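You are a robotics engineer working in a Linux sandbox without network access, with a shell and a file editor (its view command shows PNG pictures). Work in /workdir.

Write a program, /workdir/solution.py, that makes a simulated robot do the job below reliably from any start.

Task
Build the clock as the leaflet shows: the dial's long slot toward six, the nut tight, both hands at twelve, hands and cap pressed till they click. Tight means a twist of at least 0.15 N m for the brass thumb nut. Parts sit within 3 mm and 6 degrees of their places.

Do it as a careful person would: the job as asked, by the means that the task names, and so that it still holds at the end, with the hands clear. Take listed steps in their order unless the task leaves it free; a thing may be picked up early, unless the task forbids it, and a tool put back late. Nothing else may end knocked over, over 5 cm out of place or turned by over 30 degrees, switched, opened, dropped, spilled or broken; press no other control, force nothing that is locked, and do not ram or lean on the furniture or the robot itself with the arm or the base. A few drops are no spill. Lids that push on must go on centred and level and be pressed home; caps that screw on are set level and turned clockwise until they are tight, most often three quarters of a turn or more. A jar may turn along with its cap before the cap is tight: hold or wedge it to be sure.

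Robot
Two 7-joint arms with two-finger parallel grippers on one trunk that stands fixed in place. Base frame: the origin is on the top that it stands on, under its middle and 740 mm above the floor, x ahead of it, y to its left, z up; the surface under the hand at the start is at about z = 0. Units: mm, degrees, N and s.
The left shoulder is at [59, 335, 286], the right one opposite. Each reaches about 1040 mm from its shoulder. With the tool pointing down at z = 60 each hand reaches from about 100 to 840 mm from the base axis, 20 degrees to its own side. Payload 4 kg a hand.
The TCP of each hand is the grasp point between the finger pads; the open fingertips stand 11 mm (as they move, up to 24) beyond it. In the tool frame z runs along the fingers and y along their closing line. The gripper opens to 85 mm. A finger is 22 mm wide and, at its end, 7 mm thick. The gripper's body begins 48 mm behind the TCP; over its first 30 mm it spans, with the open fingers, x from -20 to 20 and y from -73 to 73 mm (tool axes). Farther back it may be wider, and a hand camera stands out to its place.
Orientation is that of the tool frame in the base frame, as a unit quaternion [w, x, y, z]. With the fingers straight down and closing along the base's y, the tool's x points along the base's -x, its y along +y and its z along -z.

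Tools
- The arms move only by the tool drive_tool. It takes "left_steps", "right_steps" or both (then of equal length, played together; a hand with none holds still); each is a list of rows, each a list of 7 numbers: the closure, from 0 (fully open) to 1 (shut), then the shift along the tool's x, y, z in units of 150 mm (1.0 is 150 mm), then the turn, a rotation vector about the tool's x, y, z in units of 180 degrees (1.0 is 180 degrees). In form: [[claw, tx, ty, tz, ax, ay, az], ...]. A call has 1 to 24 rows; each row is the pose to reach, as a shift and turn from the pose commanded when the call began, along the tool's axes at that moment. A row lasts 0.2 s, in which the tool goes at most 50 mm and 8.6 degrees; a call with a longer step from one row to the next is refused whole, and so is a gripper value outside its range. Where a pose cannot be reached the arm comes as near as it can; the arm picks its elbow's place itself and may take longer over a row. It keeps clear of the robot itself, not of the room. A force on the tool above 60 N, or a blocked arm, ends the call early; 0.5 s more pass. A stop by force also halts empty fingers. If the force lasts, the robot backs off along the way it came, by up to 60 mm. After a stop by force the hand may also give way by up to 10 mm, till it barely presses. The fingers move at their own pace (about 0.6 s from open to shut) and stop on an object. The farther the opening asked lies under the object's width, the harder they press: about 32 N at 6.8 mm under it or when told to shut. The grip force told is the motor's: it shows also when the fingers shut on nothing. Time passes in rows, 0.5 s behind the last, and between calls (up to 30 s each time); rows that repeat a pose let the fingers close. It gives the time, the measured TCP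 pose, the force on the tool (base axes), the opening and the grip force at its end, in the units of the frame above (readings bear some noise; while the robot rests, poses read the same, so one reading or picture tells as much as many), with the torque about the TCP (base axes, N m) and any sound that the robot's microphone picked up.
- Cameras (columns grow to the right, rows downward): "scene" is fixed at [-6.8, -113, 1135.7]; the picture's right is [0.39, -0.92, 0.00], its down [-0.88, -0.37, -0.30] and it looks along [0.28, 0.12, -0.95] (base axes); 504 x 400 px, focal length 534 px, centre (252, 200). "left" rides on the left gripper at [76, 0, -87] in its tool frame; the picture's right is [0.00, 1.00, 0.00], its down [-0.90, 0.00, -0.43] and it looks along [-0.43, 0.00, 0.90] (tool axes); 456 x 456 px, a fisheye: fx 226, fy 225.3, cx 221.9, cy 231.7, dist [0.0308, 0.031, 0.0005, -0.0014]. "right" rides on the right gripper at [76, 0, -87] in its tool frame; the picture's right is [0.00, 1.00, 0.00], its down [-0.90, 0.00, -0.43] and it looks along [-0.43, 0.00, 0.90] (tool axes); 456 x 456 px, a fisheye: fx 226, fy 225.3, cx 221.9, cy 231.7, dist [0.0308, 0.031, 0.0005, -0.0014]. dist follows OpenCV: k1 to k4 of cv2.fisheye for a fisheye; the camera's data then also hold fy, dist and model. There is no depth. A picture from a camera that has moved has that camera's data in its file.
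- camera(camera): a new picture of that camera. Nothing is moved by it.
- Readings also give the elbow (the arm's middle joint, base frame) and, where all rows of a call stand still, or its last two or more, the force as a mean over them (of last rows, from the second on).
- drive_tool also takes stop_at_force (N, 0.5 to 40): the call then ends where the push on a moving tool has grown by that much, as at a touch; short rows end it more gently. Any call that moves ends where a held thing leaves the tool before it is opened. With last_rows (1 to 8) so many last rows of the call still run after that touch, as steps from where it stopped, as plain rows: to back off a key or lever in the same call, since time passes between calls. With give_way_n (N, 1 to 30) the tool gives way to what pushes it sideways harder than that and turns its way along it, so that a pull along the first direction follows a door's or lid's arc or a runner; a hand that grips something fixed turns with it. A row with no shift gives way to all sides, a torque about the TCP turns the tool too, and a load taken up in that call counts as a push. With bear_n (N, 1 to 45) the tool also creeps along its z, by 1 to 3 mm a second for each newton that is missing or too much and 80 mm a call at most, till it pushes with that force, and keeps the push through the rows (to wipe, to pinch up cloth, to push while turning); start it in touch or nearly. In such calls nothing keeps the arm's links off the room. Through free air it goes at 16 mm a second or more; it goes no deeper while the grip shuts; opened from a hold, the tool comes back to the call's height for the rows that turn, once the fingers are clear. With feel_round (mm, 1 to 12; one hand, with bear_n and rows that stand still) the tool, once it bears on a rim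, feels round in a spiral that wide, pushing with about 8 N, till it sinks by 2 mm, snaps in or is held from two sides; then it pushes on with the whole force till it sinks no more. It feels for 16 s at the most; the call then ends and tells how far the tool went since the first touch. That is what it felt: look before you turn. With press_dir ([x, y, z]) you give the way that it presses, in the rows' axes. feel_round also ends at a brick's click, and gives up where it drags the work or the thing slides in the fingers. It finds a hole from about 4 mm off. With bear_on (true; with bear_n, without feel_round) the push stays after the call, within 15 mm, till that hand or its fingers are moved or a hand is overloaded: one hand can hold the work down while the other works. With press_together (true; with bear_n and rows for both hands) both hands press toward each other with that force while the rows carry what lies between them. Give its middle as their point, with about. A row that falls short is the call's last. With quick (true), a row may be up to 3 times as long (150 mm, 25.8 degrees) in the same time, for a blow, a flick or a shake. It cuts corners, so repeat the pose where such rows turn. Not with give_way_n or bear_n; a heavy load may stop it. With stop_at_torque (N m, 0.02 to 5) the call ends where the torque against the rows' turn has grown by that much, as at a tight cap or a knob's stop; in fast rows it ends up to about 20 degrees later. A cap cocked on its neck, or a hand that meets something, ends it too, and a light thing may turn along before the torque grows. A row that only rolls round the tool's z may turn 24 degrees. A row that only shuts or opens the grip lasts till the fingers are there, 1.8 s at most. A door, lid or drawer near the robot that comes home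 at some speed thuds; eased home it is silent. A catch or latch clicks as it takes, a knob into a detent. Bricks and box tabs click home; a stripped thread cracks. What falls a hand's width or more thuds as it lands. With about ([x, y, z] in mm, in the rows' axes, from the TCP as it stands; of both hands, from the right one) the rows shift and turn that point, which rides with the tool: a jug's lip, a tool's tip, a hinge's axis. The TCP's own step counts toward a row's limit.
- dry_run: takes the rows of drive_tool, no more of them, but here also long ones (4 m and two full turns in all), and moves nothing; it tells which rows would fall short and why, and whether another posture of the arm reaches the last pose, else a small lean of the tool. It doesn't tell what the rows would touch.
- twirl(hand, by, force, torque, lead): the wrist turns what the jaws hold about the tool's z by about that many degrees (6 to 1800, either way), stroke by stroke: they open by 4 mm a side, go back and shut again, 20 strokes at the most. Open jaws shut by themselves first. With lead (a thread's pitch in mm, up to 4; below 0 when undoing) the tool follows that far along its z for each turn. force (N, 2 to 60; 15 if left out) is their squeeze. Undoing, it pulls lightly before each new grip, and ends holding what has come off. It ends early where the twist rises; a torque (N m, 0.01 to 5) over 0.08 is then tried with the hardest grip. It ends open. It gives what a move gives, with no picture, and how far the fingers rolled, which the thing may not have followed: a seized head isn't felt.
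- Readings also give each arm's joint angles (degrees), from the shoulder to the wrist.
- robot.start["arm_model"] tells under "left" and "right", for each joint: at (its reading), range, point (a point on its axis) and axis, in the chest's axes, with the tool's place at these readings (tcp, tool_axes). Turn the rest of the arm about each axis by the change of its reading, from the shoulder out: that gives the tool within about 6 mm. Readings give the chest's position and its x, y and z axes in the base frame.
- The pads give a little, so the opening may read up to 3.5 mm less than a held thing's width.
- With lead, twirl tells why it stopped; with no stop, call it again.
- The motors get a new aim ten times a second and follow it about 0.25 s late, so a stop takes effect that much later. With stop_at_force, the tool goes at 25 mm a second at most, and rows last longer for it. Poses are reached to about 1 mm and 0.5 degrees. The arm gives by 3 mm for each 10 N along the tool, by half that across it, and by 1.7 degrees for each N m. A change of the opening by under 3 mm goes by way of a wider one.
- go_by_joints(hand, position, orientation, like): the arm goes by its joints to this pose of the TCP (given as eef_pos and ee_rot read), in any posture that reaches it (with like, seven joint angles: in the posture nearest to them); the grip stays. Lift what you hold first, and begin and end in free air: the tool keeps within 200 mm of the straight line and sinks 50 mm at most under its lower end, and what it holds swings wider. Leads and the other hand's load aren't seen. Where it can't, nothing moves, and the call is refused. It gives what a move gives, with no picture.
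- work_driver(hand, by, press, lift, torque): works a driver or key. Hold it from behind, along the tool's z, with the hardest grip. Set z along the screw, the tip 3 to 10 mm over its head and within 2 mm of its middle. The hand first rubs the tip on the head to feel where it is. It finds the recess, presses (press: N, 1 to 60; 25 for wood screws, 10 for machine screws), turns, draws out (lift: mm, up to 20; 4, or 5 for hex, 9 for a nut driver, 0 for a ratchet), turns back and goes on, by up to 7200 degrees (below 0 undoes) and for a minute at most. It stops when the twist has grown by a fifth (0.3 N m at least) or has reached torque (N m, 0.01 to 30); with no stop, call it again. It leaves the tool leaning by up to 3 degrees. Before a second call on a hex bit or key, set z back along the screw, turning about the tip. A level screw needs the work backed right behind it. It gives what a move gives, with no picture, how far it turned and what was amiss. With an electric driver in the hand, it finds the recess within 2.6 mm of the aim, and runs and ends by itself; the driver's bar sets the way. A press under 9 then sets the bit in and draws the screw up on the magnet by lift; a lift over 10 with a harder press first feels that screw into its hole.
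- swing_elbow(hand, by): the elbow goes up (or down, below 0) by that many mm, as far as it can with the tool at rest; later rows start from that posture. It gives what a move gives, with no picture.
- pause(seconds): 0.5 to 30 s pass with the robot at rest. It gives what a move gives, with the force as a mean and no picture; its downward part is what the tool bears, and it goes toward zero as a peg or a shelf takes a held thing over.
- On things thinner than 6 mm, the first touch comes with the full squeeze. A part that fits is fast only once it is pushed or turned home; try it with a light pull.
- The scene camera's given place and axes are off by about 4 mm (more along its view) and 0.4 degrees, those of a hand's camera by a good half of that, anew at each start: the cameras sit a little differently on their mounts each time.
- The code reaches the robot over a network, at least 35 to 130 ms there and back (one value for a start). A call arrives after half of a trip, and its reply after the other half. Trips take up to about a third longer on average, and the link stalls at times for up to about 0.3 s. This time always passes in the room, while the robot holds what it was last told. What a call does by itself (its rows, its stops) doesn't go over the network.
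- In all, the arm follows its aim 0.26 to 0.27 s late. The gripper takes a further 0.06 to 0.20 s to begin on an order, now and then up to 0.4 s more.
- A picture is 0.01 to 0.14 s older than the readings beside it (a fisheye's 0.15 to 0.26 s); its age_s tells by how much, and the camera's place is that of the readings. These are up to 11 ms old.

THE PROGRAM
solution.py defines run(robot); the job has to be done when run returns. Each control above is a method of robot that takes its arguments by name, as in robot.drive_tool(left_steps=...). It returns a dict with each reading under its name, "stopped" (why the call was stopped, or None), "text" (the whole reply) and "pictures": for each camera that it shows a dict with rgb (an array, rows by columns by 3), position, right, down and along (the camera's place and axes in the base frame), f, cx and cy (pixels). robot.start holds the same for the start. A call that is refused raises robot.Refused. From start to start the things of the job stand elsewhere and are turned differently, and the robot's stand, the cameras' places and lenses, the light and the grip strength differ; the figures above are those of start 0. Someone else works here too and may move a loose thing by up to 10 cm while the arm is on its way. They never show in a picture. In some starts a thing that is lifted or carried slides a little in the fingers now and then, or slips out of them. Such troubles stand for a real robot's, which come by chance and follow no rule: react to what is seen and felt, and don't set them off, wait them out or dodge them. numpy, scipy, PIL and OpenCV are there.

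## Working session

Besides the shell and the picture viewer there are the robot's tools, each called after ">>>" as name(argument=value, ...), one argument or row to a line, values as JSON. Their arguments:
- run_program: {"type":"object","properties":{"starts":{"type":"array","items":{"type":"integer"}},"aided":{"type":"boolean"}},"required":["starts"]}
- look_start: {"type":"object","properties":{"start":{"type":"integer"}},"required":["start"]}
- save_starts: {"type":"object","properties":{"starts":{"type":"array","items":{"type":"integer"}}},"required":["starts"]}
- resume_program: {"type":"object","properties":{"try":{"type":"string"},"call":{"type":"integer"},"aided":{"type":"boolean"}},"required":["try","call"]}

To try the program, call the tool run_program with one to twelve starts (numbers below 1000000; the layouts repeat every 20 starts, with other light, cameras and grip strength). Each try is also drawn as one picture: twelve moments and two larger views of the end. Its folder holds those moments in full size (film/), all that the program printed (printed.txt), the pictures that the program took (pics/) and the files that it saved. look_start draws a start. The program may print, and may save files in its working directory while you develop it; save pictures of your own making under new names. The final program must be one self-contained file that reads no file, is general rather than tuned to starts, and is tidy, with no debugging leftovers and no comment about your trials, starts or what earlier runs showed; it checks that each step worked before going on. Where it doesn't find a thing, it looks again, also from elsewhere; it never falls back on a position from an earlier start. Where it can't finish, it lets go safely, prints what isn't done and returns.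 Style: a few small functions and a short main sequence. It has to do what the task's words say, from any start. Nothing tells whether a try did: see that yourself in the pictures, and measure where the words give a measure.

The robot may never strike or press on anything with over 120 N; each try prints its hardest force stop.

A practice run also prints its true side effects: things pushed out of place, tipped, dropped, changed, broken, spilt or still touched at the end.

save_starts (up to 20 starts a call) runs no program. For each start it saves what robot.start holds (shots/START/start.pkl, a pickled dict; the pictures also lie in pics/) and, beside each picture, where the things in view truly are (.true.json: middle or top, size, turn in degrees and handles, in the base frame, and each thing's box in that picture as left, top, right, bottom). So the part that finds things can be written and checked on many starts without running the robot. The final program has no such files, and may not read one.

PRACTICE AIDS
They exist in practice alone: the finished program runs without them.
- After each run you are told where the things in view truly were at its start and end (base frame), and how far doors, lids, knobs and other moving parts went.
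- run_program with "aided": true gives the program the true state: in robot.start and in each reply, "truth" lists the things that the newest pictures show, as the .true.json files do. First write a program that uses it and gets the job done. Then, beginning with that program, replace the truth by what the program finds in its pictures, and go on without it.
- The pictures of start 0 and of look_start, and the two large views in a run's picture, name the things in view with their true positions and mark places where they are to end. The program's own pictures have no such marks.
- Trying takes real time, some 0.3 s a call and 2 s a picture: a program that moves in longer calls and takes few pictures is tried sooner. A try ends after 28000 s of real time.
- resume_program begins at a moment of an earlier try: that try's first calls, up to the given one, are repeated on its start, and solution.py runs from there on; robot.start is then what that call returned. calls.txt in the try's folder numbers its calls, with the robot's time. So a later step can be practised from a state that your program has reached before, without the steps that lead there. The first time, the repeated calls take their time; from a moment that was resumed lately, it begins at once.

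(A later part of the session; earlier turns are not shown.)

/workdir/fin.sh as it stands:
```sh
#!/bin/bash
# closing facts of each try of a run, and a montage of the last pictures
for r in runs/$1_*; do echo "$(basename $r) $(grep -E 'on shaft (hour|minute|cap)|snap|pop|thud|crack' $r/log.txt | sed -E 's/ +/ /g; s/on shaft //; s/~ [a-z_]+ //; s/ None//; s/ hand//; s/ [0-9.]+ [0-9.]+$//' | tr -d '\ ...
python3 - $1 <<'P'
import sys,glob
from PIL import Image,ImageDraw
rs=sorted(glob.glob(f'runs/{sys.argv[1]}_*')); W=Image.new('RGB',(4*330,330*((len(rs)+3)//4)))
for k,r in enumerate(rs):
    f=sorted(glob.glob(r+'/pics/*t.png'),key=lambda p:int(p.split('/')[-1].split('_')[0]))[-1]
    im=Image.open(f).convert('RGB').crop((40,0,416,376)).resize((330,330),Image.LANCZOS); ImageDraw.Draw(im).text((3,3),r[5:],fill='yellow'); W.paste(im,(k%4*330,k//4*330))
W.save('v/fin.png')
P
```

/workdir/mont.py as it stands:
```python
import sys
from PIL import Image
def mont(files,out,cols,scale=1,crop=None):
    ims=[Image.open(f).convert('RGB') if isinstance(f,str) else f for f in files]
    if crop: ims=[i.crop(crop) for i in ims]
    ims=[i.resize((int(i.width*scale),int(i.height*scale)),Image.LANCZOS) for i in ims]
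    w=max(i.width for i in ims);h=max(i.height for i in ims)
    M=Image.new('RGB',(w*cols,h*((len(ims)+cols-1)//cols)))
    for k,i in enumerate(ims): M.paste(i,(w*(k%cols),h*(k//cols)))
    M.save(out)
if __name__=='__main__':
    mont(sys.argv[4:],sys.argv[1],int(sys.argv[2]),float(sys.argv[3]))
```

>>> run_program(
  starts=[86,88,115,97,93,96,98,99,82],
)

```text
start 86: the program ran to its end; ended at 1583 s after 761 calls; force stops 0; side effects: none; picture: runs/048_start86/film.png
truly, at the start (base frame, mm): oak clock back middle [264.0, -130.0, 33.0], turned -90.0 degrees; orange glass bead middle [97.0, 171.0, 10.0], turned 165.0 degrees; green glass bead middle [347.0, 292.0, 10.0], turned 4.0 degrees; green glass bead middle [88.0, 222.0, 10.0], turned -158.0 degrees; blue glass bead middle [310.0, 25.0, 10.0], turned 37.0 degrees; green glass bead middle [76.0, 52.0, 10.0], turned -1.0 degrees; green glass bead middle [82.0, 102.0, 10.0], turned 142.0 degrees; blue glass bead middle [125.0, 127.0, 10.0], turned -165.0 degrees; green glass bead middle [169.0, 298.0, 10.0], turned 178.0 degrees; green glass bead middle [172.0, 222.0, 19.0], turned 104.0 degrees; blue glass bead middle [93.0, -144.0, 10.0], turned 79.0 degrees; green glass bead middle [-27.0, 224.0, 10.0], turned -145.0 degrees; green glass bead middle [396.0, 152.0, 10.0], turned -177.0 degrees; sand dollar dial middle [313.0, -445.0, 38.0], turned -90.0 degrees; brass thumb nut middle [369.0, -288.0, 11.0], turned 69.0 degrees; short hour hand middle [134.0, -567.0, 3.0], turned -139.0 degrees
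truly, at the end (base frame, mm): oak clock back middle [262.0, -128.0, 33.0], turned -90.0 degrees; orange glass bead middle [349.0, -129.0, 25.0], turned -165.0 degrees; green glass bead middle [299.0, -42.0, 25.0], turned 63.0 degrees; green glass bead middle [299.0, -214.0, 25.0], turned -8.0 degrees; blue glass bead middle [149.0, -127.0, 25.0], turned -39.0 degrees; green glass bead middle [162.0, -78.0, 25.0], turned -61.0 degrees; green glass bead middle [199.0, -213.0, 25.0], turned -98.0 degrees; blue glass bead middle [250.0, -28.0, 25.0], turned 120.0 degrees; green glass bead middle [335.0, -78.0, 25.0], turned 43.0 degrees; green glass bead middle [163.0, -177.0, 25.0], turned 164.0 degrees; blue glass bead middle [248.0, -227.0, 25.0], turned -175.0 degrees; green glass bead middle [336.0, -179.0, 25.0], turned -175.0 degrees; green glass bead middle [199.0, -41.0, 25.0], turned -72.0 degrees; sand dollar dial middle [249.0, -128.0, 36.0], turned -91.0 degrees; brass thumb nut middle [249.0, -128.0, 42.0], turned 27.0 degrees; short hour hand middle [270.0, -128.0, 51.0], turned -91.0 degrees
Trouble: the green bead is not in the fingers. [cpu 94]
Trouble: the right hand cannot get there. [cpu 109]
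The clock is built. [cpu 170]

start 88: the program ran to its end; ended at 1889 s after 903 calls; force stops 0; side effects: none; picture: runs/048_start88/film.png
truly, at the start (base frame, mm): oak clock back middle [261.0, -144.0, 33.0], turned -93.0 degrees; orange glass bead middle [239.0, 284.0, 9.0], turned 172.0 degrees; green glass bead middle [289.0, 283.0, 10.0], turned -111.0 degrees; green glass bead middle [270.0, 20.0, 9.0], turned -166.0 degrees; blue glass bead middle [406.0, 249.0, 9.0], turned 72.0 degrees; green glass bead middle [129.0, 226.0, 10.0], turned -9.0 degrees; green glass bead middle [-17.0, 175.0, 10.0], turned -58.0 degrees; blue glass bead middle [202.0, 21.0, 9.0], turned 170.0 degrees; green glass bead middle [275.0, 331.0, 10.0], turned 162.0 degrees; green glass bead middle [79.0, 72.0, 10.0], turned 172.0 degrees; blue glass bead middle [178.0, 337.0, 10.0], turned 9.0 degrees; green glass bead middle [155.0, 289.0, 10.0], turned 178.0 degrees; green glass bead middle [106.0, 17.0, 10.0], turned 3.0 degrees; sand dollar dial middle [313.0, -445.0, 38.0], turned -90.0 degrees; brass thumb nut middle [307.0, -353.0, 17.0], turned -4.0 degrees; short hour hand middle [196.0, -580.0, 3.0], turned -61.0 degrees
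truly, at the end (base frame, mm): oak clock back middle [262.0, -146.0, 33.0], turned -93.0 degrees; orange glass bead middle [349.0, -150.0, 25.0], turned 47.0 degrees; green glass bead middle [160.0, -191.0, 25.0], turned -41.0 degrees; green glass bead middle [204.0, -55.0, 25.0], turned 176.0 degrees; blue glass bead middle [255.0, -46.0, 25.0], turned 36.0 degrees; green glass bead middle [303.0, -62.0, 25.0], turned -133.0 degrees; green glass bead middle [338.0, -100.0, 25.0], turned 59.0 degrees; blue glass bead middle [149.0, -140.0, 25.0], turned -72.0 degrees; green glass bead middle [166.0, -91.0, 25.0], turned -172.0 degrees; green glass bead middle [332.0, -200.0, 25.0], turned -85.0 degrees; blue glass bead middle [244.0, -245.0, 25.0], turned 109.0 degrees; green glass bead middle [195.0, -229.0, 25.0], turned -36.0 degrees; green glass bead middle [295.0, -234.0, 25.0], turned -32.0 degrees; sand dollar dial middle [250.0, -146.0, 36.0], turned -93.0 degrees; brass thumb nut middle [249.0, -145.0, 42.0], turned -157.0 degrees; short hour hand middle [270.0, -146.0, 51.0], turned -93.0 degrees
Trouble: the right hand cannot get there. [cpu 148]
Trouble: the minute hand is not in the fingers. [cpu 200]
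The clock is built. [cpu 234]

start 115: the program ran to its end; ended at 474 s after 244 calls; force stops 0; side effects: none; picture: runs/048_start115/film.png
truly, at the start (base frame, mm): oak clock back middle [364.0, -230.0, 33.0], turned -90.0 degrees; orange glass bead middle [513.0, -41.0, 9.0], turned 64.0 degrees; green glass bead middle [445.0, 227.0, 10.0], turned -81.0 degrees; green glass bead middle [254.0, -74.0, 10.0], turned -102.0 degrees; blue glass bead middle [190.0, 54.0, 10.0], turned -18.0 degrees; green glass bead middle [303.0, 236.0, 10.0], turned 166.0 degrees; green glass bead middle [412.0, -72.0, 10.0], turned 140.0 degrees; blue glass bead middle [463.0, -73.0, 10.0], turned 72.0 degrees; green glass bead middle [52.0, 93.0, 10.0], turned 59.0 degrees; green glass bead middle [490.0, 20.0, 10.0], turned -148.0 degrees; blue glass bead middle [212.0, 197.0, 10.0], turned -13.0 degrees; green glass bead middle [352.0, 165.0, 10.0], turned -31.0 degrees; green glass bead middle [139.0, -259.0, 10.0], turned 82.0 degrees; sand dollar dial middle [413.0, -545.0, 38.0], turned -90.0 degrees; brass thumb nut middle [400.0, -389.0, 12.0], turned -172.0 degrees; short hour hand middle [293.0, -656.0, 10.0], turned -178.0 degrees
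truly, at the end (base frame, mm): oak clock back middle [364.0, -230.0, 33.0], turned -90.0 degrees; orange glass bead middle [513.0, -41.0, 9.0], turned 64.0 degrees; green glass bead middle [445.0, 227.0, 10.0], turned -81.0 degrees; green glass bead middle [254.0, -74.0, 10.0], turned -102.0 degrees; blue glass bead middle [190.0, 54.0, 10.0], turned -18.0 degrees; green glass bead middle [303.0, 236.0, 10.0], turned 166.0 degrees; green glass bead middle [412.0, -72.0, 10.0], turned 140.0 degrees; blue glass bead middle [463.0, -73.0, 10.0], turned 72.0 degrees; green glass bead middle [52.0, 93.0, 10.0], turned 59.0 degrees; green glass bead middle [490.0, 20.0, 10.0], turned -148.0 degrees; blue glass bead middle [212.0, 197.0, 10.0], turned -13.0 degrees; green glass bead middle [352.0, 165.0, 10.0], turned -31.0 degrees; green glass bead middle [139.0, -259.0, 10.0], turned 82.0 degrees; sand dollar dial middle [429.0, -490.0, 32.0], turned -93.0 degrees; brass thumb nut middle [400.0, -389.0, 12.0], turned -171.0 degrees; short hour hand middle [293.0, -656.0, 10.0], turned -178.0 degrees
Trouble: the dial slipped from the hands. [cpu 14]
Trouble: the hands have no room beside the dial. [cpu 24]
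Trouble: the hands have no room beside the dial. [cpu 34]
Trouble: the hands have no room beside the dial. [cpu 44]
Trouble: the hands have no room beside the dial. [cpu 54]
Trouble: the hands have no room beside the dial. [cpu 64]
Trouble: the hands have no room beside the dial. [cpu 75]
Not done: the dial on the shaft, the long slot toward six, the nut on the thread, the nut tight, the orange bead at 12, the blue bead at 3, the blue bead at 6, the blue bead at 9, the green bead at 1, the green bead at 2, the green bead at 4, the green bead at 5, the green bead at 7, the green bead at 8, the green bead at 10, the green bead at 11, the hour hand, the minute hand, the cap. [cpu 75]

start 97: the program ran to its end; ended at 1874 s after 909 calls; force stops 0; side effects: none; picture: runs/048_start97/film.png
truly, at the start (base frame, mm): oak clock back middle [360.0, -146.0, 33.0], turned 86.0 degrees; orange glass bead middle [193.0, 198.0, 10.0], turned 161.0 degrees; green glass bead middle [437.0, 22.0, 10.0], turned 179.0 degrees; green glass bead middle [300.0, 360.0, 10.0], turned -148.0 degrees; blue glass bead middle [445.0, 89.0, 19.0], turned -90.0 degrees; green glass bead middle [227.0, 24.0, 9.0], turned -26.0 degrees; green glass bead middle [246.0, 353.0, 10.0], turned -173.0 degrees; blue glass bead middle [431.0, 285.0, 10.0], turned 77.0 degrees; green glass bead middle [229.0, 209.0, 10.0], turned -12.0 degrees; green glass bead middle [311.0, 290.0, 10.0], turned -57.0 degrees; blue glass bead middle [79.0, 216.0, 10.0], turned -139.0 degrees; green glass bead middle [188.0, 147.0, 10.0], turned -158.0 degrees; green glass bead middle [187.0, 8.0, 10.0], turned -81.0 degrees; sand dollar dial middle [413.0, -445.0, 38.0], turned -90.0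 degrees; brass thumb nut middle [453.0, -354.0, 17.0], turned -155.0 degrees; short hour hand middle [207.0, -539.0, 3.0], turned -92.0 degrees
truly, at the end (base frame, mm): oak clock back middle [359.0, -146.0, 33.0], turned 86.0 degrees; orange glass bead middle [272.0, -140.0, 25.0], turned 110.0 degrees; green glass bead middle [414.0, -238.0, 25.0], turned 145.0 degrees; green glass bead middle [281.0, -192.0, 25.0], turned -137.0 degrees; blue glass bead middle [378.0, -47.0, 25.0], turned 145.0 degrees; green glass bead middle [315.0, -230.0, 25.0], turned -77.0 degrees; green glass bead middle [454.0, -203.0, 25.0], turned -57.0 degrees; blue glass bead middle [471.0, -155.0, 25.0], turned -46.0 degrees; green glass bead middle [461.0, -103.0, 25.0], turned -151.0 degrees; green glass bead middle [289.0, -91.0, 25.0], turned -151.0 degrees; blue glass bead middle [365.0, -247.0, 25.0], turned 7.0 degrees; green glass bead middle [328.0, -57.0, 25.0], turned 107.0 degrees; green glass bead middle [427.0, -65.0, 25.0], turned -146.0 degrees; sand dollar dial middle [372.0, -147.0, 36.0], turned 86.0 degrees; brass thumb nut middle [371.0, -147.0, 42.0], turned -161.0 degrees; short hour hand middle [350.0, -146.0, 51.0], turned 86.0 degrees
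Trouble: the minute hand will not stand. [cpu 221]
Trouble: the minute hand cannot be grasped where it lies. [cpu 243]
The clock is built. [cpu 273]

start 93: the program ran to its end; ended at 1344 s after 696 calls; force stops 0; side effects: none; picture: runs/048_start93/film.png
truly, at the start (base frame, mm): oak clock back middle [364.0, -130.0, 33.0], turned -90.0 degrees; orange glass bead middle [196.0, 101.0, 10.0], turned 31.0 degrees; green glass bead middle [428.0, 287.0, 10.0], turned -39.0 degrees; green glass bead middle [297.0, 21.0, 10.0], turned 76.0 degrees; blue glass bead middle [178.0, -65.0, 10.0], turned -172.0 degrees; green glass bead middle [185.0, 49.0, 10.0], turned -157.0 degrees; green glass bead middle [187.0, 191.0, 10.0], turned -127.0 degrees; blue glass bead middle [151.0, 121.0, 10.0], turned -113.0 degrees; green glass bead middle [189.0, -3.0, 10.0], turned -86.0 degrees; green glass bead middle [491.0, 213.0, 10.0], turned -65.0 degrees; blue glass bead middle [237.0, 41.0, 10.0], turned -48.0 degrees; green glass bead middle [344.0, 281.0, 10.0], turned -157.0 degrees; green glass bead middle [206.0, 244.0, 10.0], turned 77.0 degrees; sand dollar dial middle [413.0, -445.0, 38.0], turned -90.0 degrees; brass thumb nut middle [478.0, -335.0, 17.0], turned -3.0 degrees; short hour hand middle [283.0, -528.0, 15.0], turned 148.0 degrees
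truly, at the end (base frame, mm): oak clock back middle [363.0, -127.0, 33.0], turned -91.0 degrees; orange glass bead middle [450.0, -128.0, 25.0], turned -180.0 degrees; green glass bead middle [402.0, -42.0, 25.0], turned 140.0 degrees; green glass bead middle [299.0, -212.0, 25.0], turned -135.0 degrees; blue glass bead middle [251.0, -125.0, 25.0], turned -144.0 degrees; green glass bead middle [263.0, -175.0, 25.0], turned 155.0 degrees; green glass bead middle [435.0, -179.0, 25.0], turned -53.0 degrees; blue glass bead middle [348.0, -227.0, 25.0], turned -37.0 degrees; green glass bead middle [265.0, -75.0, 25.0], turned -161.0 degrees; green glass bead middle [438.0, -79.0, 25.0], turned -37.0 degrees; blue glass bead middle [353.0, -26.0, 25.0], turned 146.0 degrees; green glass bead middle [302.0, -39.0, 25.0], turned 52.0 degrees; green glass bead middle [398.0, -215.0, 25.0], turned 16.0 degrees; sand dollar dial middle [350.0, -127.0, 36.0], turned -90.0 degrees; brass thumb nut middle [350.0, -127.0, 42.0], turned 2.0 degrees; short hour hand middle [371.0, -127.0, 51.0], turned -91.0 degrees
The clock is built. [cpu 120]

start 96: the program ran to its end; ended at 1259 s after 650 calls; force stops 0; side effects: none; picture: runs/048_start96/film.png
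truly, at the start (base frame, mm): oak clock back middle [364.0, -30.0, 33.0], turned -90.0 degrees; orange glass bead middle [418.0, 428.0, 10.0], turned 21.0 degrees; green glass bead middle [187.0, 381.0, 10.0], turned -20.0 degrees; green glass bead middle [199.0, 124.0, 10.0], turned 166.0 degrees; blue glass bead middle [326.0, 129.0, 10.0], turned -156.0 degrees; green glass bead middle [161.0, 224.0, 10.0], turned 164.0 degrees; green glass bead middle [256.0, 141.0, 10.0], turned 155.0 degrees; blue glass bead middle [190.0, 325.0, 10.0], turned 68.0 degrees; green glass bead middle [122.0, 179.0, 10.0], turned 101.0 degrees; green glass bead middle [447.0, 190.0, 19.0], turned -39.0 degrees; blue glass bead middle [365.0, 388.0, 10.0], turned -106.0 degrees; green glass bead middle [154.0, 55.0, 10.0], turned 99.0 degrees; green glass bead middle [470.0, 129.0, 10.0], turned -176.0 degrees; sand dollar dial middle [413.0, -345.0, 38.0], turned -90.0 degrees; brass thumb nut middle [425.0, -206.0, 17.0], turned 101.0 degrees; short hour hand middle [231.0, -412.0, 15.0], turned -149.0 degrees
truly, at the end (base frame, mm): oak clock back middle [364.0, -29.0, 33.0], turned -90.0 degrees; orange glass bead middle [452.0, -30.0, 25.0], turned -69.0 degrees; green glass bead middle [302.0, 58.0, 25.0], turned -79.0 degrees; green glass bead middle [301.0, -115.0, 25.0], turned 120.0 degrees; blue glass bead middle [351.0, -129.0, 25.0], turned -157.0 degrees; green glass bead middle [265.0, 20.0, 25.0], turned 147.0 degrees; green glass bead middle [264.0, -80.0, 25.0], turned 95.0 degrees; blue glass bead middle [252.0, -29.0, 25.0], turned 81.0 degrees; green glass bead middle [438.0, -81.0, 25.0], turned 85.0 degrees; green glass bead middle [401.0, 56.0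, 25.0], turned -9.0 degrees; blue glass bead middle [352.0, 70.0, 25.0], turned -31.0 degrees; green glass bead middle [400.0, -116.0, 25.0], turned -158.0 degrees; green glass bead middle [438.0, 20.0, 25.0], turned 61.0 degrees; sand dollar dial middle [351.0, -30.0, 36.0], turned -91.0 degrees; brass thumb nut middle [351.0, -29.0, 42.0], turned 113.0 degrees; short hour hand middle [372.0, -29.0, 51.0], turned -89.0 degrees
The clock is built. [cpu 123]

start 98: the program ran to its end; ended at 1472 s after 738 calls; force stops 0; side effects: none; picture: runs/048_start98/film.png
truly, at the start (base frame, mm): oak clock back middle [364.0, -30.0, 33.0], turned -90.0 degrees; orange glass bead middle [211.0, 333.0, 10.0], turned 99.0 degrees; green glass bead middle [200.0, 240.0, 10.0], turned -179.0 degrees; green glass bead middle [121.0, 10.0, 10.0], turned 141.0 degrees; blue glass bead middle [512.0, 209.0, 9.0], turned -86.0 degrees; green glass bead middle [352.0, 124.0, 10.0], turned 79.0 degrees; green glass bead middle [155.0, 160.0, 10.0], turned 32.0 degrees; blue glass bead middle [148.0, 344.0, 10.0], turned 89.0 degrees; green glass bead middle [299.0, 126.0, 10.0], turned -26.0 degrees; green glass bead middle [308.0, 384.0, 10.0], turned -129.0 degrees; blue glass bead middle [438.0, 125.0, 10.0], turned -38.0 degrees; green glass bead middle [482.0, 137.0, 10.0], turned -145.0 degrees; green glass bead middle [329.0, 255.0, 19.0], turned 116.0 degrees; sand dollar dial middle [414.0, -328.0, 38.0], turned -87.0 degrees; brass thumb nut middle [391.0, -212.0, 17.0], turned -166.0 degrees; short hour hand middle [259.0, -414.0, 15.0], turned -77.0 degrees
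truly, at the end (base frame, mm): oak clock back middle [364.0, -31.0, 33.0], turned -90.0 degrees; orange glass bead middle [451.0, -31.0, 25.0], turned -37.0 degrees; green glass bead middle [402.0, -117.0, 25.0], turned -149.0 degrees; green glass bead middle [438.0, -81.0, 25.0], turned -43.0 degrees; blue glass bead middle [352.0, 69.0, 25.0], turned 70.0 degrees; green glass bead middle [302.0, 56.0, 25.0], turned 95.0 degrees; green glass bead middle [266.0, -80.0, 25.0], turned -73.0 degrees; blue glass bead middle [351.0, -130.0, 25.0], turned -136.0 degrees; green glass bead middle [266.0, 20.0, 25.0], turned -115.0 degrees; green glass bead middle [439.0, 19.0, 25.0], turned -98.0 degrees; blue glass bead middle [252.0, -30.0, 25.0], turned -99.0 degrees; green glass bead middle [402.0, 56.0, 25.0], turned 111.0 degrees; green glass bead middle [301.0, -116.0, 25.0], turned 86.0 degrees; sand dollar dial middle [351.0, -31.0, 36.0], turned -90.0 degrees; brass thumb nut middle [352.0, -30.0, 42.0], turned -146.0 degrees; short hour hand middle [373.0, -31.0, 51.0], turned -90.0 degrees
Trouble: the fingers met something beside the blue bead. [cpu 57]
The clock is built. [cpu 156]

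start 99: the program ran to its end; ended at 1317 s after 629 calls; force stops 0; side effects: none; picture: runs/048_start99/film.png
truly, at the start (base frame, mm): oak clock back middle [364.0, -130.0, 33.0], turned -90.0 degrees; orange glass bead middle [156.0, 144.0, 10.0], turned 137.0 degrees; green glass bead middle [237.0, 280.0, 10.0], turned 56.0 degrees; green glass bead middle [267.0, 320.0, 10.0], turned -2.0 degrees; blue glass bead middle [274.0, 26.0, 10.0], turned 45.0 degrees; green glass bead middle [318.0, 26.0, 10.0], turned 121.0 degrees; green glass bead middle [205.0, 144.0, 10.0], turned -40.0 degrees; blue glass bead middle [473.0, 29.0, 10.0], turned 171.0 degrees; green glass bead middle [432.0, 296.0, 10.0], turned -15.0 degrees; green glass bead middle [365.0, 35.0, 10.0], turned 106.0 degrees; blue glass bead middle [189.0, -104.0, 10.0], turned 115.0 degrees; green glass bead middle [133.0, 65.0, 10.0], turned -95.0 degrees; green glass bead middle [488.0, 274.0, 10.0], turned 161.0 degrees; sand dollar dial middle [413.0, -445.0, 38.0], turned -90.0 degrees; brass thumb nut middle [399.0, -323.0, 17.0], turned 12.0 degrees; short hour hand middle [169.0, -515.0, 3.0], turned 45.0 degrees
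truly, at the end (base frame, mm): oak clock back middle [364.0, -130.0, 33.0], turned -90.0 degrees; orange glass bead middle [450.0, -130.0, 25.0], turned 167.0 degrees; green glass bead middle [302.0, -43.0, 25.0], turned -126.0 degrees; green glass bead middle [402.0, -44.0, 25.0], turned -77.0 degrees; blue glass bead middle [352.0, -30.0, 25.0], turned -30.0 degrees; green glass bead middle [265.0, -180.0, 25.0], turned 45.0 degrees; green glass bead middle [438.0, -82.0, 25.0], turned -115.0 degrees; blue glass bead middle [351.0, -231.0, 25.0], turned 79.0 degrees; green glass bead middle [300.0, -217.0, 25.0], turned 119.0 degrees; green glass bead middle [265.0, -79.0, 25.0], turned 0.0 degrees; blue glass bead middle [251.0, -129.0, 25.0], turned -80.0 degrees; green glass bead middle [437.0, -181.0, 25.0], turned -127.0 degrees; green glass bead middle [400.0, -216.0, 25.0], turned 100.0 degrees; sand dollar dial middle [351.0, -131.0, 36.0], turned -89.0 degrees; brass thumb nut middle [351.0, -130.0, 42.0], turned 54.0 degrees; short hour hand middle [372.0, -130.0, 51.0], turned -90.0 degrees
The clock is built. [cpu 131]

start 82: the program ran to its end; ended at 1502 s after 772 calls; force stops 0; side effects: none; picture: runs/048_start82/film.png
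truly, at the start (base frame, mm): oak clock back middle [281.0, -96.0, 33.0], turned 95.0 degrees; orange glass bead middle [117.0, 194.0, 10.0], turned 146.0 degrees; green glass bead middle [313.0, 79.0, 10.0], turned 105.0 degrees; green glass bead middle [240.0, 331.0, 10.0], turned 58.0 degrees; blue glass bead middle [187.0, 78.0, 9.0], turned 173.0 degrees; green glass bead middle [406.0, 87.0, 10.0], turned -146.0 degrees; green glass bead middle [167.0, 146.0, 10.0], turned -88.0 degrees; blue glass bead middle [395.0, 371.0, 10.0], turned 89.0 degrees; green glass bead middle [368.0, 333.0, 10.0], turned -171.0 degrees; green glass bead middle [198.0, 329.0, 10.0], turned -37.0 degrees; blue glass bead middle [324.0, 350.0, 10.0], turned 169.0 degrees; green glass bead middle [165.0, 283.0, 10.0], turned 154.0 degrees; green glass bead middle [365.0, 68.0, 10.0], turned -3.0 degrees; sand dollar dial middle [363.0, -395.0, 38.0], turned -90.0 degrees; brass thumb nut middle [301.0, -296.0, 17.0], turned -28.0 degrees; short hour hand middle [239.0, -445.0, 15.0], turned 93.0 degrees
truly, at the end (base frame, mm): oak clock back middle [282.0, -96.0, 33.0], turned 95.0 degrees; orange glass bead middle [193.0, -104.0, 27.0], turned 174.0 degrees; green glass bead middle [376.0, -38.0, 25.0], turned 36.0 degrees; green glass bead middle [253.0, -185.0, 25.0], turned -177.0 degrees; blue glass bead middle [303.0, -195.0, 25.0], turned 111.0 degrees; green glass bead middle [336.0, -3.0, 25.0], turned 160.0 degrees; green glass bead middle [385.0, -137.0, 25.0], turned 75.0 degrees; blue glass bead middle [394.0, -85.0, 25.0], turned -86.0 degrees; green glass bead middle [352.0, -176.0, 25.0], turned 45.0 degrees; green glass bead middle [212.0, -153.0, 25.0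], turned 58.0 degrees; blue glass bead middle [286.0, 4.0, 25.0], turned -125.0 degrees; green glass bead middle [204.0, -53.0, 25.0], turned 143.0 degrees; green glass bead middle [237.0, -14.0, 25.0], turned -43.0 degrees; sand dollar dial middle [295.0, -95.0, 36.0], turned 94.0 degrees; brass thumb nut middle [295.0, -95.0, 42.0], turned 4.0 degrees; short hour hand middle [274.0, -97.0, 51.0], turned 96.0 degrees
The clock is built. [cpu 144]
```

```bash
cd /workdir; head -26 runs/048_start115/log.txt | sed 's/array//g' | cut -c1-150; echo; grep -A12 'done the nut tight' runs/048_start82/log.txt | sed -E 's/array|np.float64//g' | cut -c1-170; grep -E 'closing' runs/048_start9[369]/log.txt | awk '{print $1,$3,$4}' | tr '\n' ';' | sed 's/runs\/048_start//g; s/\/log.txt//g'; bash fin.sh 048
```

```text
   spot (([ 412., -542.,   36.]), np.float64(0.0)) 2.56
   cal right [-2.13, -0.15, -3.81, -0.13, -0.1, 0.0] [ 349.5 -230.4] -0.0 0.92 0.62
   cal left [1.56, -3.47, 3.38, -0.33, 0.07, 0.0] [ 350.9 -230.3] 0.0 0.95 0.44
== done finding the parts 73.5
   spot (([ 412., -545.,   36.]), np.float64(0.0)) 1.78
   dial [ 411.5 -545.6   35.7] 0.4 0.3 0.87
   cradle [([105.,  37.]), ([285.,  15.])] -0.4340599707351771
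   closing 1.5 0.4 [-1.   0.7 -0.4] [-0.3  0.5  1. ]
   closing 0.8 -0.9 [-0.7 -1.1 -0.3] [ 0.1  0.1 -0.5]
   closing 0.1 -1.2 [ 0.9 -0.8 -0.5] [ 0.1  0.2 -0.8]
   closing -0.6 0.4 [ 0.  -0.1 -0.6] [-0.5 -0.6 -0.8]
   closing -1.3 1.7 [-0.2  0.7  0.4] [-0.4 -1.1  0. ]
   closing -2.0 5.9 [-1.2  2.4 -0.3] [ 1.9 -2.9 -1.4]
   closing -2.7 4.0 [-0.8  2.1  0.4] [ 0.2 -1.8  0.2]
   closing -3.4 7.5 [-1.   3.6 -0.7] [ 1.4 -3.5 -0.7]
   closing -4.1 9.3 [-1.6  4.4 -0.2] [ 1.3 -4.5 -0.1]
   closing -4.8 11.1 [-2.7  5.2 -0.2] [ 1.9 -5.1 -0.8]
   squeeze 10.8
   squeeze 12.9
   squeeze -0.8
Trouble: the dial slipped from the hands.
   spot (([ 432., -490.,   24.]), np.float64(0.0)) 1.65
   spot (([ 429. , -493.8,   24.7]), np.float64(12.0)) 1.59
   dial [ 427.5 -491.7   30.5] -2.8 15.2 0.73
Trouble: the hands have no room beside the dial.
   spot (([ 432., -494.,   12.]), np.float64(0.0)) 1.91

== done the nut tight 650.2
   saw orange bead left [118. 195.  10.] (([117.6, 193.7,   0.5]), (0.0)) [(0.0, 0.97, 0.9)]
   pick right lean 12.0 yaw 150.0 cost 7.9
   width 17.9 17.6
   back [293.8 -94.7] -175.0 0.93
   held orange bead [-2.1  0.4  0.4] [ 0.  0. -0.] 0.92
     ~ drive_tool None stopped in row 7 (right hand): the force on the tool changed by as muc
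   lower [0. 0.] 6.1 (([1.1, 0.5]), ([1.4, 0.9, 0.2]))
     ~ drive_tool None stopped in row 5 (right hand): the force on the tool changed by as muc
   lower [1.2 0. ] 5.7 (([ 1.6, -0.2]), ([-0.4,  0.1,  0.7]))
     ~ drive_tool None stopped in row 5 (right hand): the force on the tool changed by as muc
   lower [0.6 1. ] 5.3 (([1.2, 1.1]), ([ 0.4, -0.4, -0.3]))
     ~ drive_tool None stopped in row 6 (right hand): the force on the tool changed by as muc
93: 1.5 -1.5;93: 0.8 0.5;93: 0.1 0.0;93: -0.6 0.5;93: -1.3 1.1;93: -2.0 5.1;93: -2.7 6.5;93: -3.4 10.7;93: -4.1 11.4;96: 1.5 -0.4;96: 0.8 0.0;96: 0.1 0.2;96: -0.6 -0.4;96: -1.3 2.9;96: -2.0 5.8;96: -2.7 8.2;96: -3.4 9.0;96: -4.1 12.5;99: 1.5 -0.1;99: 0.8 -0.5;99: 0.1 -0.8;99: -0.6 0.0;99: -1.3 -0.1;99: -2.0 4.5;99: -2.7 6.9;99: -3.4 9.8;99: -4.1 13.6;048_start115 
048_start82  snap hour [-0.3 -0.3 47.3] 0.8 snap minute [ 0.3 0.2 55.6] -0.4 snap cap [-0.7 -0.2 60.2] -0.0
048_start86  snap hour [-0.1 -0.3 49. ] -0.7 snap minute [ 0.3 -0.4 55.1] 0.1 snap cap [ 0.2 0.3 62. ] 0.0
048_start88  snap hour [-0.7 0.2 47.1] 0.0 minute [ 0.3 -0.1 47.3] -0.8 snap minute [ 0.5 0. 53.3] -0.5 snap cap [ 1.2 0.4 57.2] -0.0
048_start93  snap hour [ 0.3 0.4 46.4] -0.1 snap minute [ 0.3 -0.1 54.3] 0.1 snap cap [ 0.3 0.4 60.9] 0.0
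048_start96  snap hour [-0.2 0.1 47.6] 0.7 snap minute [ 0. 0.2 55.8] 0.1 snap cap [ 0.3 0.1 62.3] -0.0
048_start97  snap hour [-0.4 0.2 47.8] 0.0 minute [ 0.2 -0.2 48.7] -0.8 minute [-0.1 -0.2 48.8] 1.6 minute [ 0.1 -1. 56. ] 1.4 minute [-0.3 0.3 54.2] 0.2 snap cap [ 0.1 -0.2 62.3] 0.0
048_start98  snap hour [-0.3 0.1 47.4] 0.0 snap minute [-0.1 -0.1 54.5] 0.1 snap cap [-0.3 -0. 61. ] 0.0
048_start99  snap hour [-0.4 -0. 48.6] 0.3 snap minute [ 0.1 -0.4 54.8] -0.1 snap cap [ 0.4 -0. 62.3] 0.0
```

View /workdir/v/fin.png

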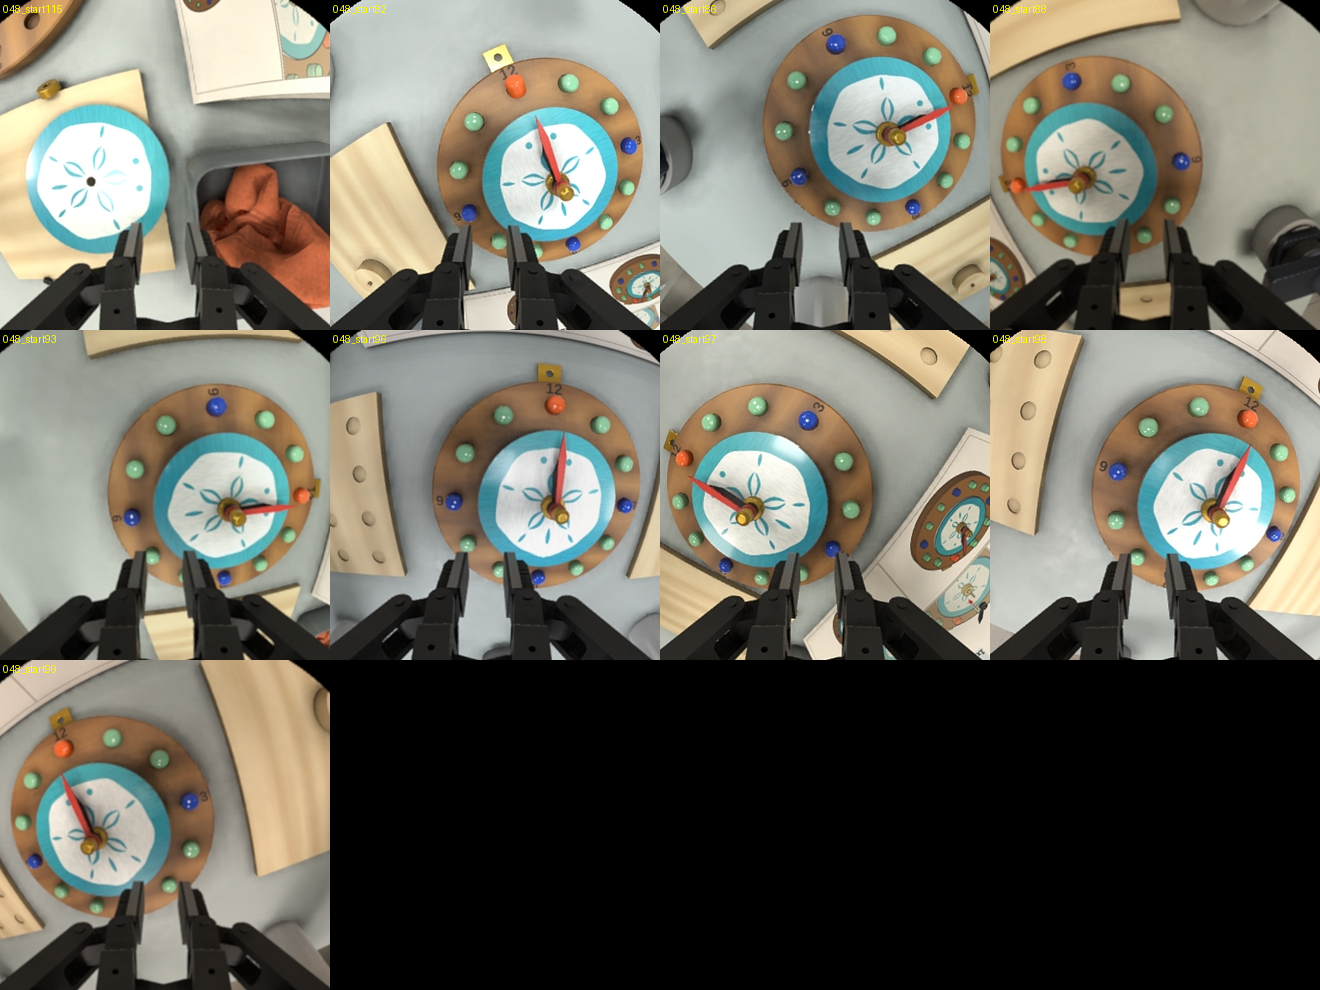

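```bash
cd /workdir && grep -A40 'done the nut tight' runs/048_start82/log.txt | grep -E 'lower|socket' | sed -E 's/array|np.float64//g; s/ +/ /g' | cut -c1-170 | head -16; echo; sed -n '/done the hour hand/,/done the minute/p' runs/048_start97/log.txt | grep -v -E '^   back|stopped in row' | sed -E 's/array|np.float64//g; s/ +/ /g' | cut -c1-190
```

```text
 lower [0. 0.] 6.1 (([1.1, 0.5]), ([1.4, 0.9, 0.2]))
 lower [1.2 0. ] 5.7 (([ 1.6, -0.2]), ([-0.4, 0.1, 0.7]))
 lower [0.6 1. ] 5.3 (([1.2, 1.1]), ([ 0.4, -0.4, -0.3]))
 lower [-0.6 1. ] 5.3 (([0.5, 1.2]), ([-0.4, -0.2, 0.7]))
 lower [-1.2 0. ] 4.6 (([-0.5, 0.3]), ([-0.1, 0.8, -1.1]))
 lower [-0.6 -1. ] 3.9 (([-0.7, -0.5]), ([-0.3, 0.8, 0.7]))
 lower [ 0.6 -1. ] 4.8 (([ 1.8, -0.8]), ([-0.5, -0.8, -0.1]))
 lower [2.4 0. ] 5.1 (([3.5, 0.6]), ([-0.2, -0.2, 0.7]))
 lower [2.1 1.2] 5.2 (([3.6, 1.3]), ([ 0.6, -0.7, 1.1]))
 lower [1.2 2.1] 6.7 (([2.2, 2.8]), ([ 0. , -0.4, 0.7]))
 lower [0. 2.4] 6.9 (([2.6, 3.3]), ([ 0. , -0.2, -0.4]))
 lower [-1.2 2.1] 5.9 (([-0.1, 1.9]), ([ 0.1, -0.5, 1.2]))
 lower [-2.1 1.2] 3.3 (([-1.6, 0.6]), ([ 0.4, -1.1, 0.1]))
 lower [-2.4 0. ] 3.2 (([-1.6, 0.3]), ([-0.5, 0.7, 0.5]))
 lower [-2.1 -1.2] 3.3 (([-0.6, -0.4]), ([ 0. , -0.5, 1.3]))
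 lower [-1.2 -2.1] 3.2 (([-0.2, -0.8]), ([-0.2, 1. , 0.6]))

== done the hour hand 1325.3
 saw minute hand right [ 211. -344. 10.] (([ 191. , -354. , 7.6]), (87.0)) [(0.0, 0.41, 0.54), (87.0, 0.95, 0.69), (72.0, 0.5, 0.63), (60.0, 0.65, 0.57)]
 pick left lean 19.0 yaw 25.0 cost 20.2
 width 6.5 6.4
 down left [210.7 -17.9 12.6] tilt 45.0 lean 48.0
 saw minute hand left [233. -24. 18.] (([208.2, -21.1, 7.7]), (89.0)) [(0.0, 0.44, 0.63), (89.0, 0.85, 0.78), (45.0, 0.7, 0.73), (3.0, 0.52, 0.7)]
 pick left lean 5.0 yaw -10.0 cost 17.1
 width 6.4 6.4
 down left [212.1 -19.2 12.7] tilt 45.0 lean 45.0
 saw minute hand left [217. -43. 13.] (([209. , -20.3, 7.6]), (80.0)) [(0.0, 0.59, 0.56), (80.0, 0.66, 0.75), (94.0, 0.62, 0.6), (66.0, 0.48, 0.59)]
 pick left lean 10.0 yaw -71.0 cost 19.2
 width 6.3 6.4
 down left [212.3 -19.9 12.7] tilt 45.0 lean 45.0
 saw minute hand left [212. -44. 15.] (([208.8, -19.2, 9.1]), (88.0)) [(0.0, 0.4, 0.6), (88.0, 0.67, 0.76), (64.0, 0.5, 0.66), (79.0, 0.49, 0.66)]
 pick left lean 3.0 yaw -98.0 cost 17.1
 width 6.2 6.4
 down left [212.2 -19.7 12.6] tilt 45.0 lean 45.0
 saw minute hand left [212. -44. 14.] (([208.3, -19.8, 6.6]), (85.0)) [(0.0, 0.55, 0.58), (85.0, 0.56, 0.76), (64.0, 0.65, 0.65), (89.0, 0.57, 0.65)]
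 pick left lean 5.0 yaw -85.0 cost 18.5
 width 6.1 6.4
 down left [212.3 -19.8 12.7] tilt 45.0 lean 45.0
Trouble: the minute hand will not stand.
 on shaft minute hand [ 0.2 -0.2 48.7] -0.8 0.41 0.22
 saw minute hand right [193. -49. 10.] (([188.2, -22.9, 6.9]), (175.0)) [(0.0, 0.69, 0.81), (5.0, 0.8, 0.85), (175.0, 0.97, 0.81), (38.0, 0.68, 0.8)]
Trouble: the minute hand cannot be grasped where it lies.
 on shaft minute hand [-0.1 -0.2 48.8] 1.6 0.44 0.24
 saw minute hand right [194. -51. 10.] (([188.5, -22.5, 1.2]), (0.0)) [(0.0, 0.92, 0.85)]
 pick right lean 0.0 yaw 87.0 cost 3.8
 width 15.9 16.0
 held minute hand [ 0.5 1. -0.1] [0. 0. 1.4] 0.76
 lower [0. 0.] 3.3 (([0.4, 0.4]), ([-0.4, -0.1, 0.2]))
 lower [0.8 0. ] 4.1 (([1.2, 0.2]), ([-0.1, -0.1, -0.2]))
 lower [0.4 0.7] 4.2 (([0.4, 1.2]), ([-0.5, 0. , -0.5]))
 lower [-0.4 0.7] 4.0 (([0.4, 0.9]), ([0.2, 0.4, 0. ]))
 lower [-0.8 0. ] 1.1 (([-0.2, 0.1]), ([ 1.5, -0.1, -0.4]))
 press 14.1 [0.8 0.5 0.4]
 press 14.1 [ 0.2 0.4 -0.2]
 press 13.5 [ 1.7 -0.2 -0.4]
 press 12.4 [1.9 0. 0.7]
 press 11.5 [ 0.6 -0.1 0.4]
 press 11.4 [ 0.6 -0.4 -1. ]
 press 10.4 [ 3.1 -0.8 1.4]
 press 9.7 [0.4 0.1 0.1]
 press 9.0 [ 2.7 -2. 1.3]
 press 8.8 [ 3.3 -2.3 2. ]
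 press 7.9 [ 2.1 -1.4 0. ]
 press 7.1 [ 2.8 -1.3 0. ]
 press 6.6 [ 2.8 -0.4 0.3]
 press 6.0 [ 0.7 -0.9 1.6]
 press 6.0 [ 1.3 -1.4 2.9]
 press 6.0 [ 2.6 -0.6 4.4]
 press 5.6 [ 0.2 -1.8 8. ]
 press 5.6 [-0.6 -1. 7.4]
 press 5.5 [ 0.4 -1.4 10.5]
 press 5.5 [ 0.2 -2. 10.1]
 press 5.5 [-0.2 -2.7 12.4]
 press 5.3 [-0.1 -1.8 14.2]
 on shaft minute hand [ 0.1 -1. 56. ] 1.4 0.63 0.71
 press 15.0 [-1. 0.3 0.1]
 press 13.8 [ 0. -0.5 -0.5]
 press 13.9 [-0.4 -0.2 -0.3]
 press 12.6 [ 0. -0.1 -0.7]
 press 12.7 [0.1 0.1 0.6]
 press 11.8 [ 0.2 0.7 -0.7]
 press 10.5 [0.3 0.2 0.2]
 press 10.6 [-0.8 -0.6 0.2]
 press 10.0 [-0.5 0.8 2.2]
 press 10.0 [-0.3 0.8 2.8]
 press 10.1 [-0.2 -0.7 5.6]
 press 10.1 [-1.1 0.6 6.7]
 press 10.1 [-1.1 -0.3 7.6]
 press 10.0 [-2.7 -0.7 9.5]
 press 10.0 [-0.9 -1.1 11.2]
 press 10.0 [-1.9 -0.8 11.5]
 press 10.0 [-2.5 -0.4 14.3]
 press 10.0 [-1.1 -1. 16.4]
 on shaft minute hand [-0.3 0.3 54.2] 0.2 0.86 0.76
== done the minute hand 1819.6
```

```bash
cd /workdir
mkdir -p data && cp -r runs/048_start97 runs/048_start82 data/; sed -n 50,85p runs/048_start115/calls.txt | tr '\n' ';'; echo; grep -A60 'done the nut tight' runs/048_start82/log.txt | grep -E 'lower|socket' | sed -E 's/array|np.float64//g; s/ +/ /g' | cut -c1-170 | sed -n 17,24p; grep -h '   socket' runs/04[58]*/log.txt | awk '{print $NF}' | sort -n | tr '\n' ' '; echo; grep -h -E '^   lower' runs/04[58]*/log.txt | wc -l; for r in runs/04[58]*; do echo -n "$(grep -c '^   lower' $r/log.txt) "; done; cat dd.py | head -70
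```

```text
50 73.5 s drive_tool;51 73.5 s camera;52 79.9 s go_by_joints;53 84.5 s go_by_joints;54 86.3 s drive_tool;55 86.4 s camera;56 89.6 s go_by_joints;57 89.7 s camera;58 94.1 s drive_tool;59 100.1 s go_by_joints;60 101.3 s drive_tool;61 105.1 s go_by_joints;62 110.2 s go_by_joints;63 112.8 s drive_tool;64 115.5 s drive_tool;65 116.6 s drive_tool;66 117.4 s drive_tool;67 118.2 s drive_tool;68 119.0 s drive_tool;69 119.8 s drive_tool;70 120.6 s drive_tool;71 121.4 s drive_tool;72 122.2 s drive_tool;73 123.0 s drive_tool;74 123.8 s drive_tool;75 126.8 s drive_tool;76 128.0 s drive_tool;77 131.6 s drive_tool;78 132.6 s drive_tool;79 133.6 s drive_tool;80 135.2 s drive_tool;81 137.0 s drive_tool;82 138.2 s drive_tool;83 142.8 s go_by_joints;84 148.3 s go_by_joints;85 148.4 s camera;
 lower [-0. -2.4] 3.9 (([ 1.6, -1.1]), ([1.5, 0.1, 0.6]))
 lower [ 1.2 -2.1] 4.1 (([ 2.3, -1.1]), ([-0.7, -0.4, 1.5]))
 lower [ 2.1 -1.2] 4.7 (([ 3.4, -1. ]), ([-0.6, -0.1, 1.9]))
 lower [0. 0.] 3.7 (([ 1., -0.]), ([1.2, 0. , 0.6]))
 lower [1.7 0. ] 5.5 (([2.6, 0.9]), ([ 0. , -0.5, 0.6]))
 lower [1. 1.3] 5.9 (([2.1, 2.2]), ([ 0.8, -3.2, 1.3]))
 lower [-0.4 1.6] 6.1 (([0.3, 1.4]), ([0.1, 0. , 0.7]))
 lower [-1.5 0.7] 2.5 (([-1.6, 0.6]), ([ 0.3, -1.3, 0.5]))
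0.24 0.29 0.31 0.34 0.35 0.35 0.36 0.38 0.38 0.38 0.39 0.41 0.41 0.43 0.43 0.61 0.65 0.65 0.65 0.66 0.66 0.66 0.67 0.67 0.67 0.68 0.68 0.68 0.68 0.68 0.68 0.68 0.68 0.69 0.69 0.69 0.69 0.69 0.7 0.7 0.7 0.7 0.7 0.7 0.7 0.7 0.71 0.71 0.71 0.71 0.71 0.71 0.71 0.71 0.71 0.71 0.71 0.71 0.71 0.71 0.71 0.71 0.72 0.72 0.72 0.72 0.72 0.72 0.72 0.72 0.72 0.72 0.72 0.72 0.72 0.72 0.72 0.72 0.72 0.72 0.73 0.73 0.73 0.73 0.73 0.73 0.73 0.73 0.73 0.73 0.73 0.73 0.73 0.73 0.73 0.73 0.74 0.74 0.74 0.74 0.74 0.74 0.74 0.74 0.74 0.74 0.74 0.74 0.74 0.74 0.74 0.74 0.74 0.74 0.74 0.74 0.75 0.75 0.75 0.75 0.75 0.75 0.75 0.75 0.75 0.75 0.75 0.75 0.75 0.75 0.75 0.75 0.75 0.75 0.75 0.75 0.76 0.76 0.76 0.76 0.76 0.76 0.76 0.76 0.76 0.76 0.76 0.76 0.76 0.76 0.76 0.76 0.76 0.76 0.76 0.76 0.77 0.77 0.77 0.77 0.77 0.77 0.77 0.77 0.77 0.78 0.78 0.78 0.78 0.78 0.78 0.78 0.78 0.78 0.79 0.79 0.79 0.79 0.79 0.79 0.79 0.8 0.8 0.8 0.8 0.8 0.8 0.8 0.8 0.81 0.81 0.81 0.81 0.81 0.81 0.81 0.81 0.81 0.82 0.82 0.82 0.82 0.82 0.82 0.82 0.82 0.83 0.83 0.84 0.84 0.84 0.84 0.85 0.85 0.85 
444
17 28 17 26 23 60 25 19 0 0 50 19 22 45 30 21 24 18 import json,glob,numpy as np
from PIL import Image, ImageDraw
from lib import *
from mont import mont
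np.set_printoptions(precision=2,suppress=True,linewidth=160)
CAMF=np.eye(4); CAMF[:3,3]=CAMERA; CAMF[:3,:3]=np.array([[0,1,0],[-.9026,0,-.4305],[-.4305,0,.9026]]).T
def loadpic(f,mount=None,width=85):
    c=json.load(open(f[:-4]+'.json')); c['rgb']=np.array(Image.open(f).convert('RGB'))
    g=colour_gains({'rgb':np.array(Image.open(sorted(glob.glob(f.rsplit('/',1)[0]+'/00*_'+f.split('_')[-1]))[0]).convert('RGB'))})
    v=View(c,g,np.zeros(6) if mount is None else mount,None,width); v.tool=v.given@inverse(CAMF); v.file=f; return v
def run9(s):
    d=f'data/009_start{s}'; log=json.load(open(d+'/log.json')); fs=sorted(glob.glob(d+'/pics/*.png'))[3:]
    assert len(fs)==len(log)
    M={'left':np.zeros(6),'right':np.zeros(6)}; out=[]
    for f,l in zip(fs,log):
        v=loadpic(f,M[l[1]]); v.tag,v.arm,v.target,v.tool=l[0],l[1],np.array(l[3]),np.array(l[4]); v.width=85 if v.tag in('over','cal','dial') else 32; out.append(v)
    return out
def img(v): return Image.fromarray(np.clip(v.rgb if hasattr(v,'rgb') else v,0,255).astype(np.uint8))
def overlay(v,pts,scale=2,crop=None,col='red'):
    im=img(v); 
    if crop is None: crop=(0,0,im.width,im.height)
    im=im.crop(crop); im=im.resize((im.width*scale,im.height*scale),Image.BICUBIC); D=ImageDraw.Draw(im)
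    for p,c in (pts if isinstance(pts,list) else [(pts,col)]):
        for x,y in np.reshape(p,(-1,2)):
            x=(x+.5-crop[0])*scale;y=(y+.5-crop[1])*scale; D.point([x,y],fill=c); D.point([x+1,y],fill=c)
    return im
def around(v,p,half):
    u=v.project(np.array(p,float)).round().astype(int); return (u[0]-half,u[1]-half,u[0]+half,u[1]+half)
import pickle
class Fake:
    def __init__(s,n):
        s.start=pickle.load(open(f'shots/{n}/start.pkl','rb'))
        s.sh={'reply':s.start}; s.L=Arm(s,'left',s.sh); s.R=Arm(s,'right',s.sh)
def truth(n):
    out={}
    for f in glob.glob(f'shots/{n}/pics/*.true.json'):
        for t in [x for x in json.load(open(f)).values() if isinstance(x,list)][0]: out[(t['name'],tuple(t['centre']))]=t
    return list(out.values())
def tfind(T,key): return [t for t in T if key in t['name']][0]
def backof(T):
    t=tfind(T,'oak'); yaw=t['yaw']+90; return np.array([*t['centre'][:2],22])-12.5*heading(yaw),yaw
def calibrate(views,back): return fit_pose(views, back_outline, back, (*FLAT, 3, 3, 3, 0.25, 0.25, 0.1), reaches=(8, 6, 4, 2, 1.5))
def cal9(s):
    V=run9(s); out={}
    for arm in('left','right'):
        C=[v for v in V if v.arm==arm and v.tag=='cal']; B=[spot_back(v) for v in C]
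        C=[v for v,b in zip(C,B) if b is not None and norm(b[:2,3]-B[-1][:2,3])<15]
        b,q=calibrate(C,B[-1]); b,m=turned_to_twelve(C,b); out[arm]=(b,q,m)
    return V,out
KD=dict(orange=ORANGE,blue=BLUE_BEAD,green=GREEN,nut=NUT,cap=CAP,hour=HOUR,minute=MINUTE)
def showfit(v,k,at,half=26,scale=4,near=None):
    if at is None: return overlay(v,[],scale,around(v,near,half))
    return overlay(v,[(v.project(apply(at,k.outline(v,at)[0])),'cyan')],scale,around(v,apply(at,(k.points.max(0)+k.points.min(0))/2),half))
import re
def views_of(d,width=30):
    M={a:np.array(eval(m)) for a,m in re.findall(r'cal (\w+) (\[[^\]]*\])',open(d+'/log.txt').read())}
    V=[loadpic(f,M['left' if 'left' in f else 'right'],width) for f in sorted(glob.glob(d+'/pics/*.png'),key=lambda f:int(f.split('/')[-1].split('_')[0])) if 'scene' not in f]
    for v in V: v.n=int(v.file.split('/')[-1].split('_')[0])
    return V
def tri(obs):
    A=np.zeros((3,3));b=np.zeros(3)
    for v,u in obs:
        r=v.rays(np.array(u,float)); P=np.eye(3)-np.outer(r,r); A+=P; b+=P@v.origin
    return np.linalg.solve(A,b)
```

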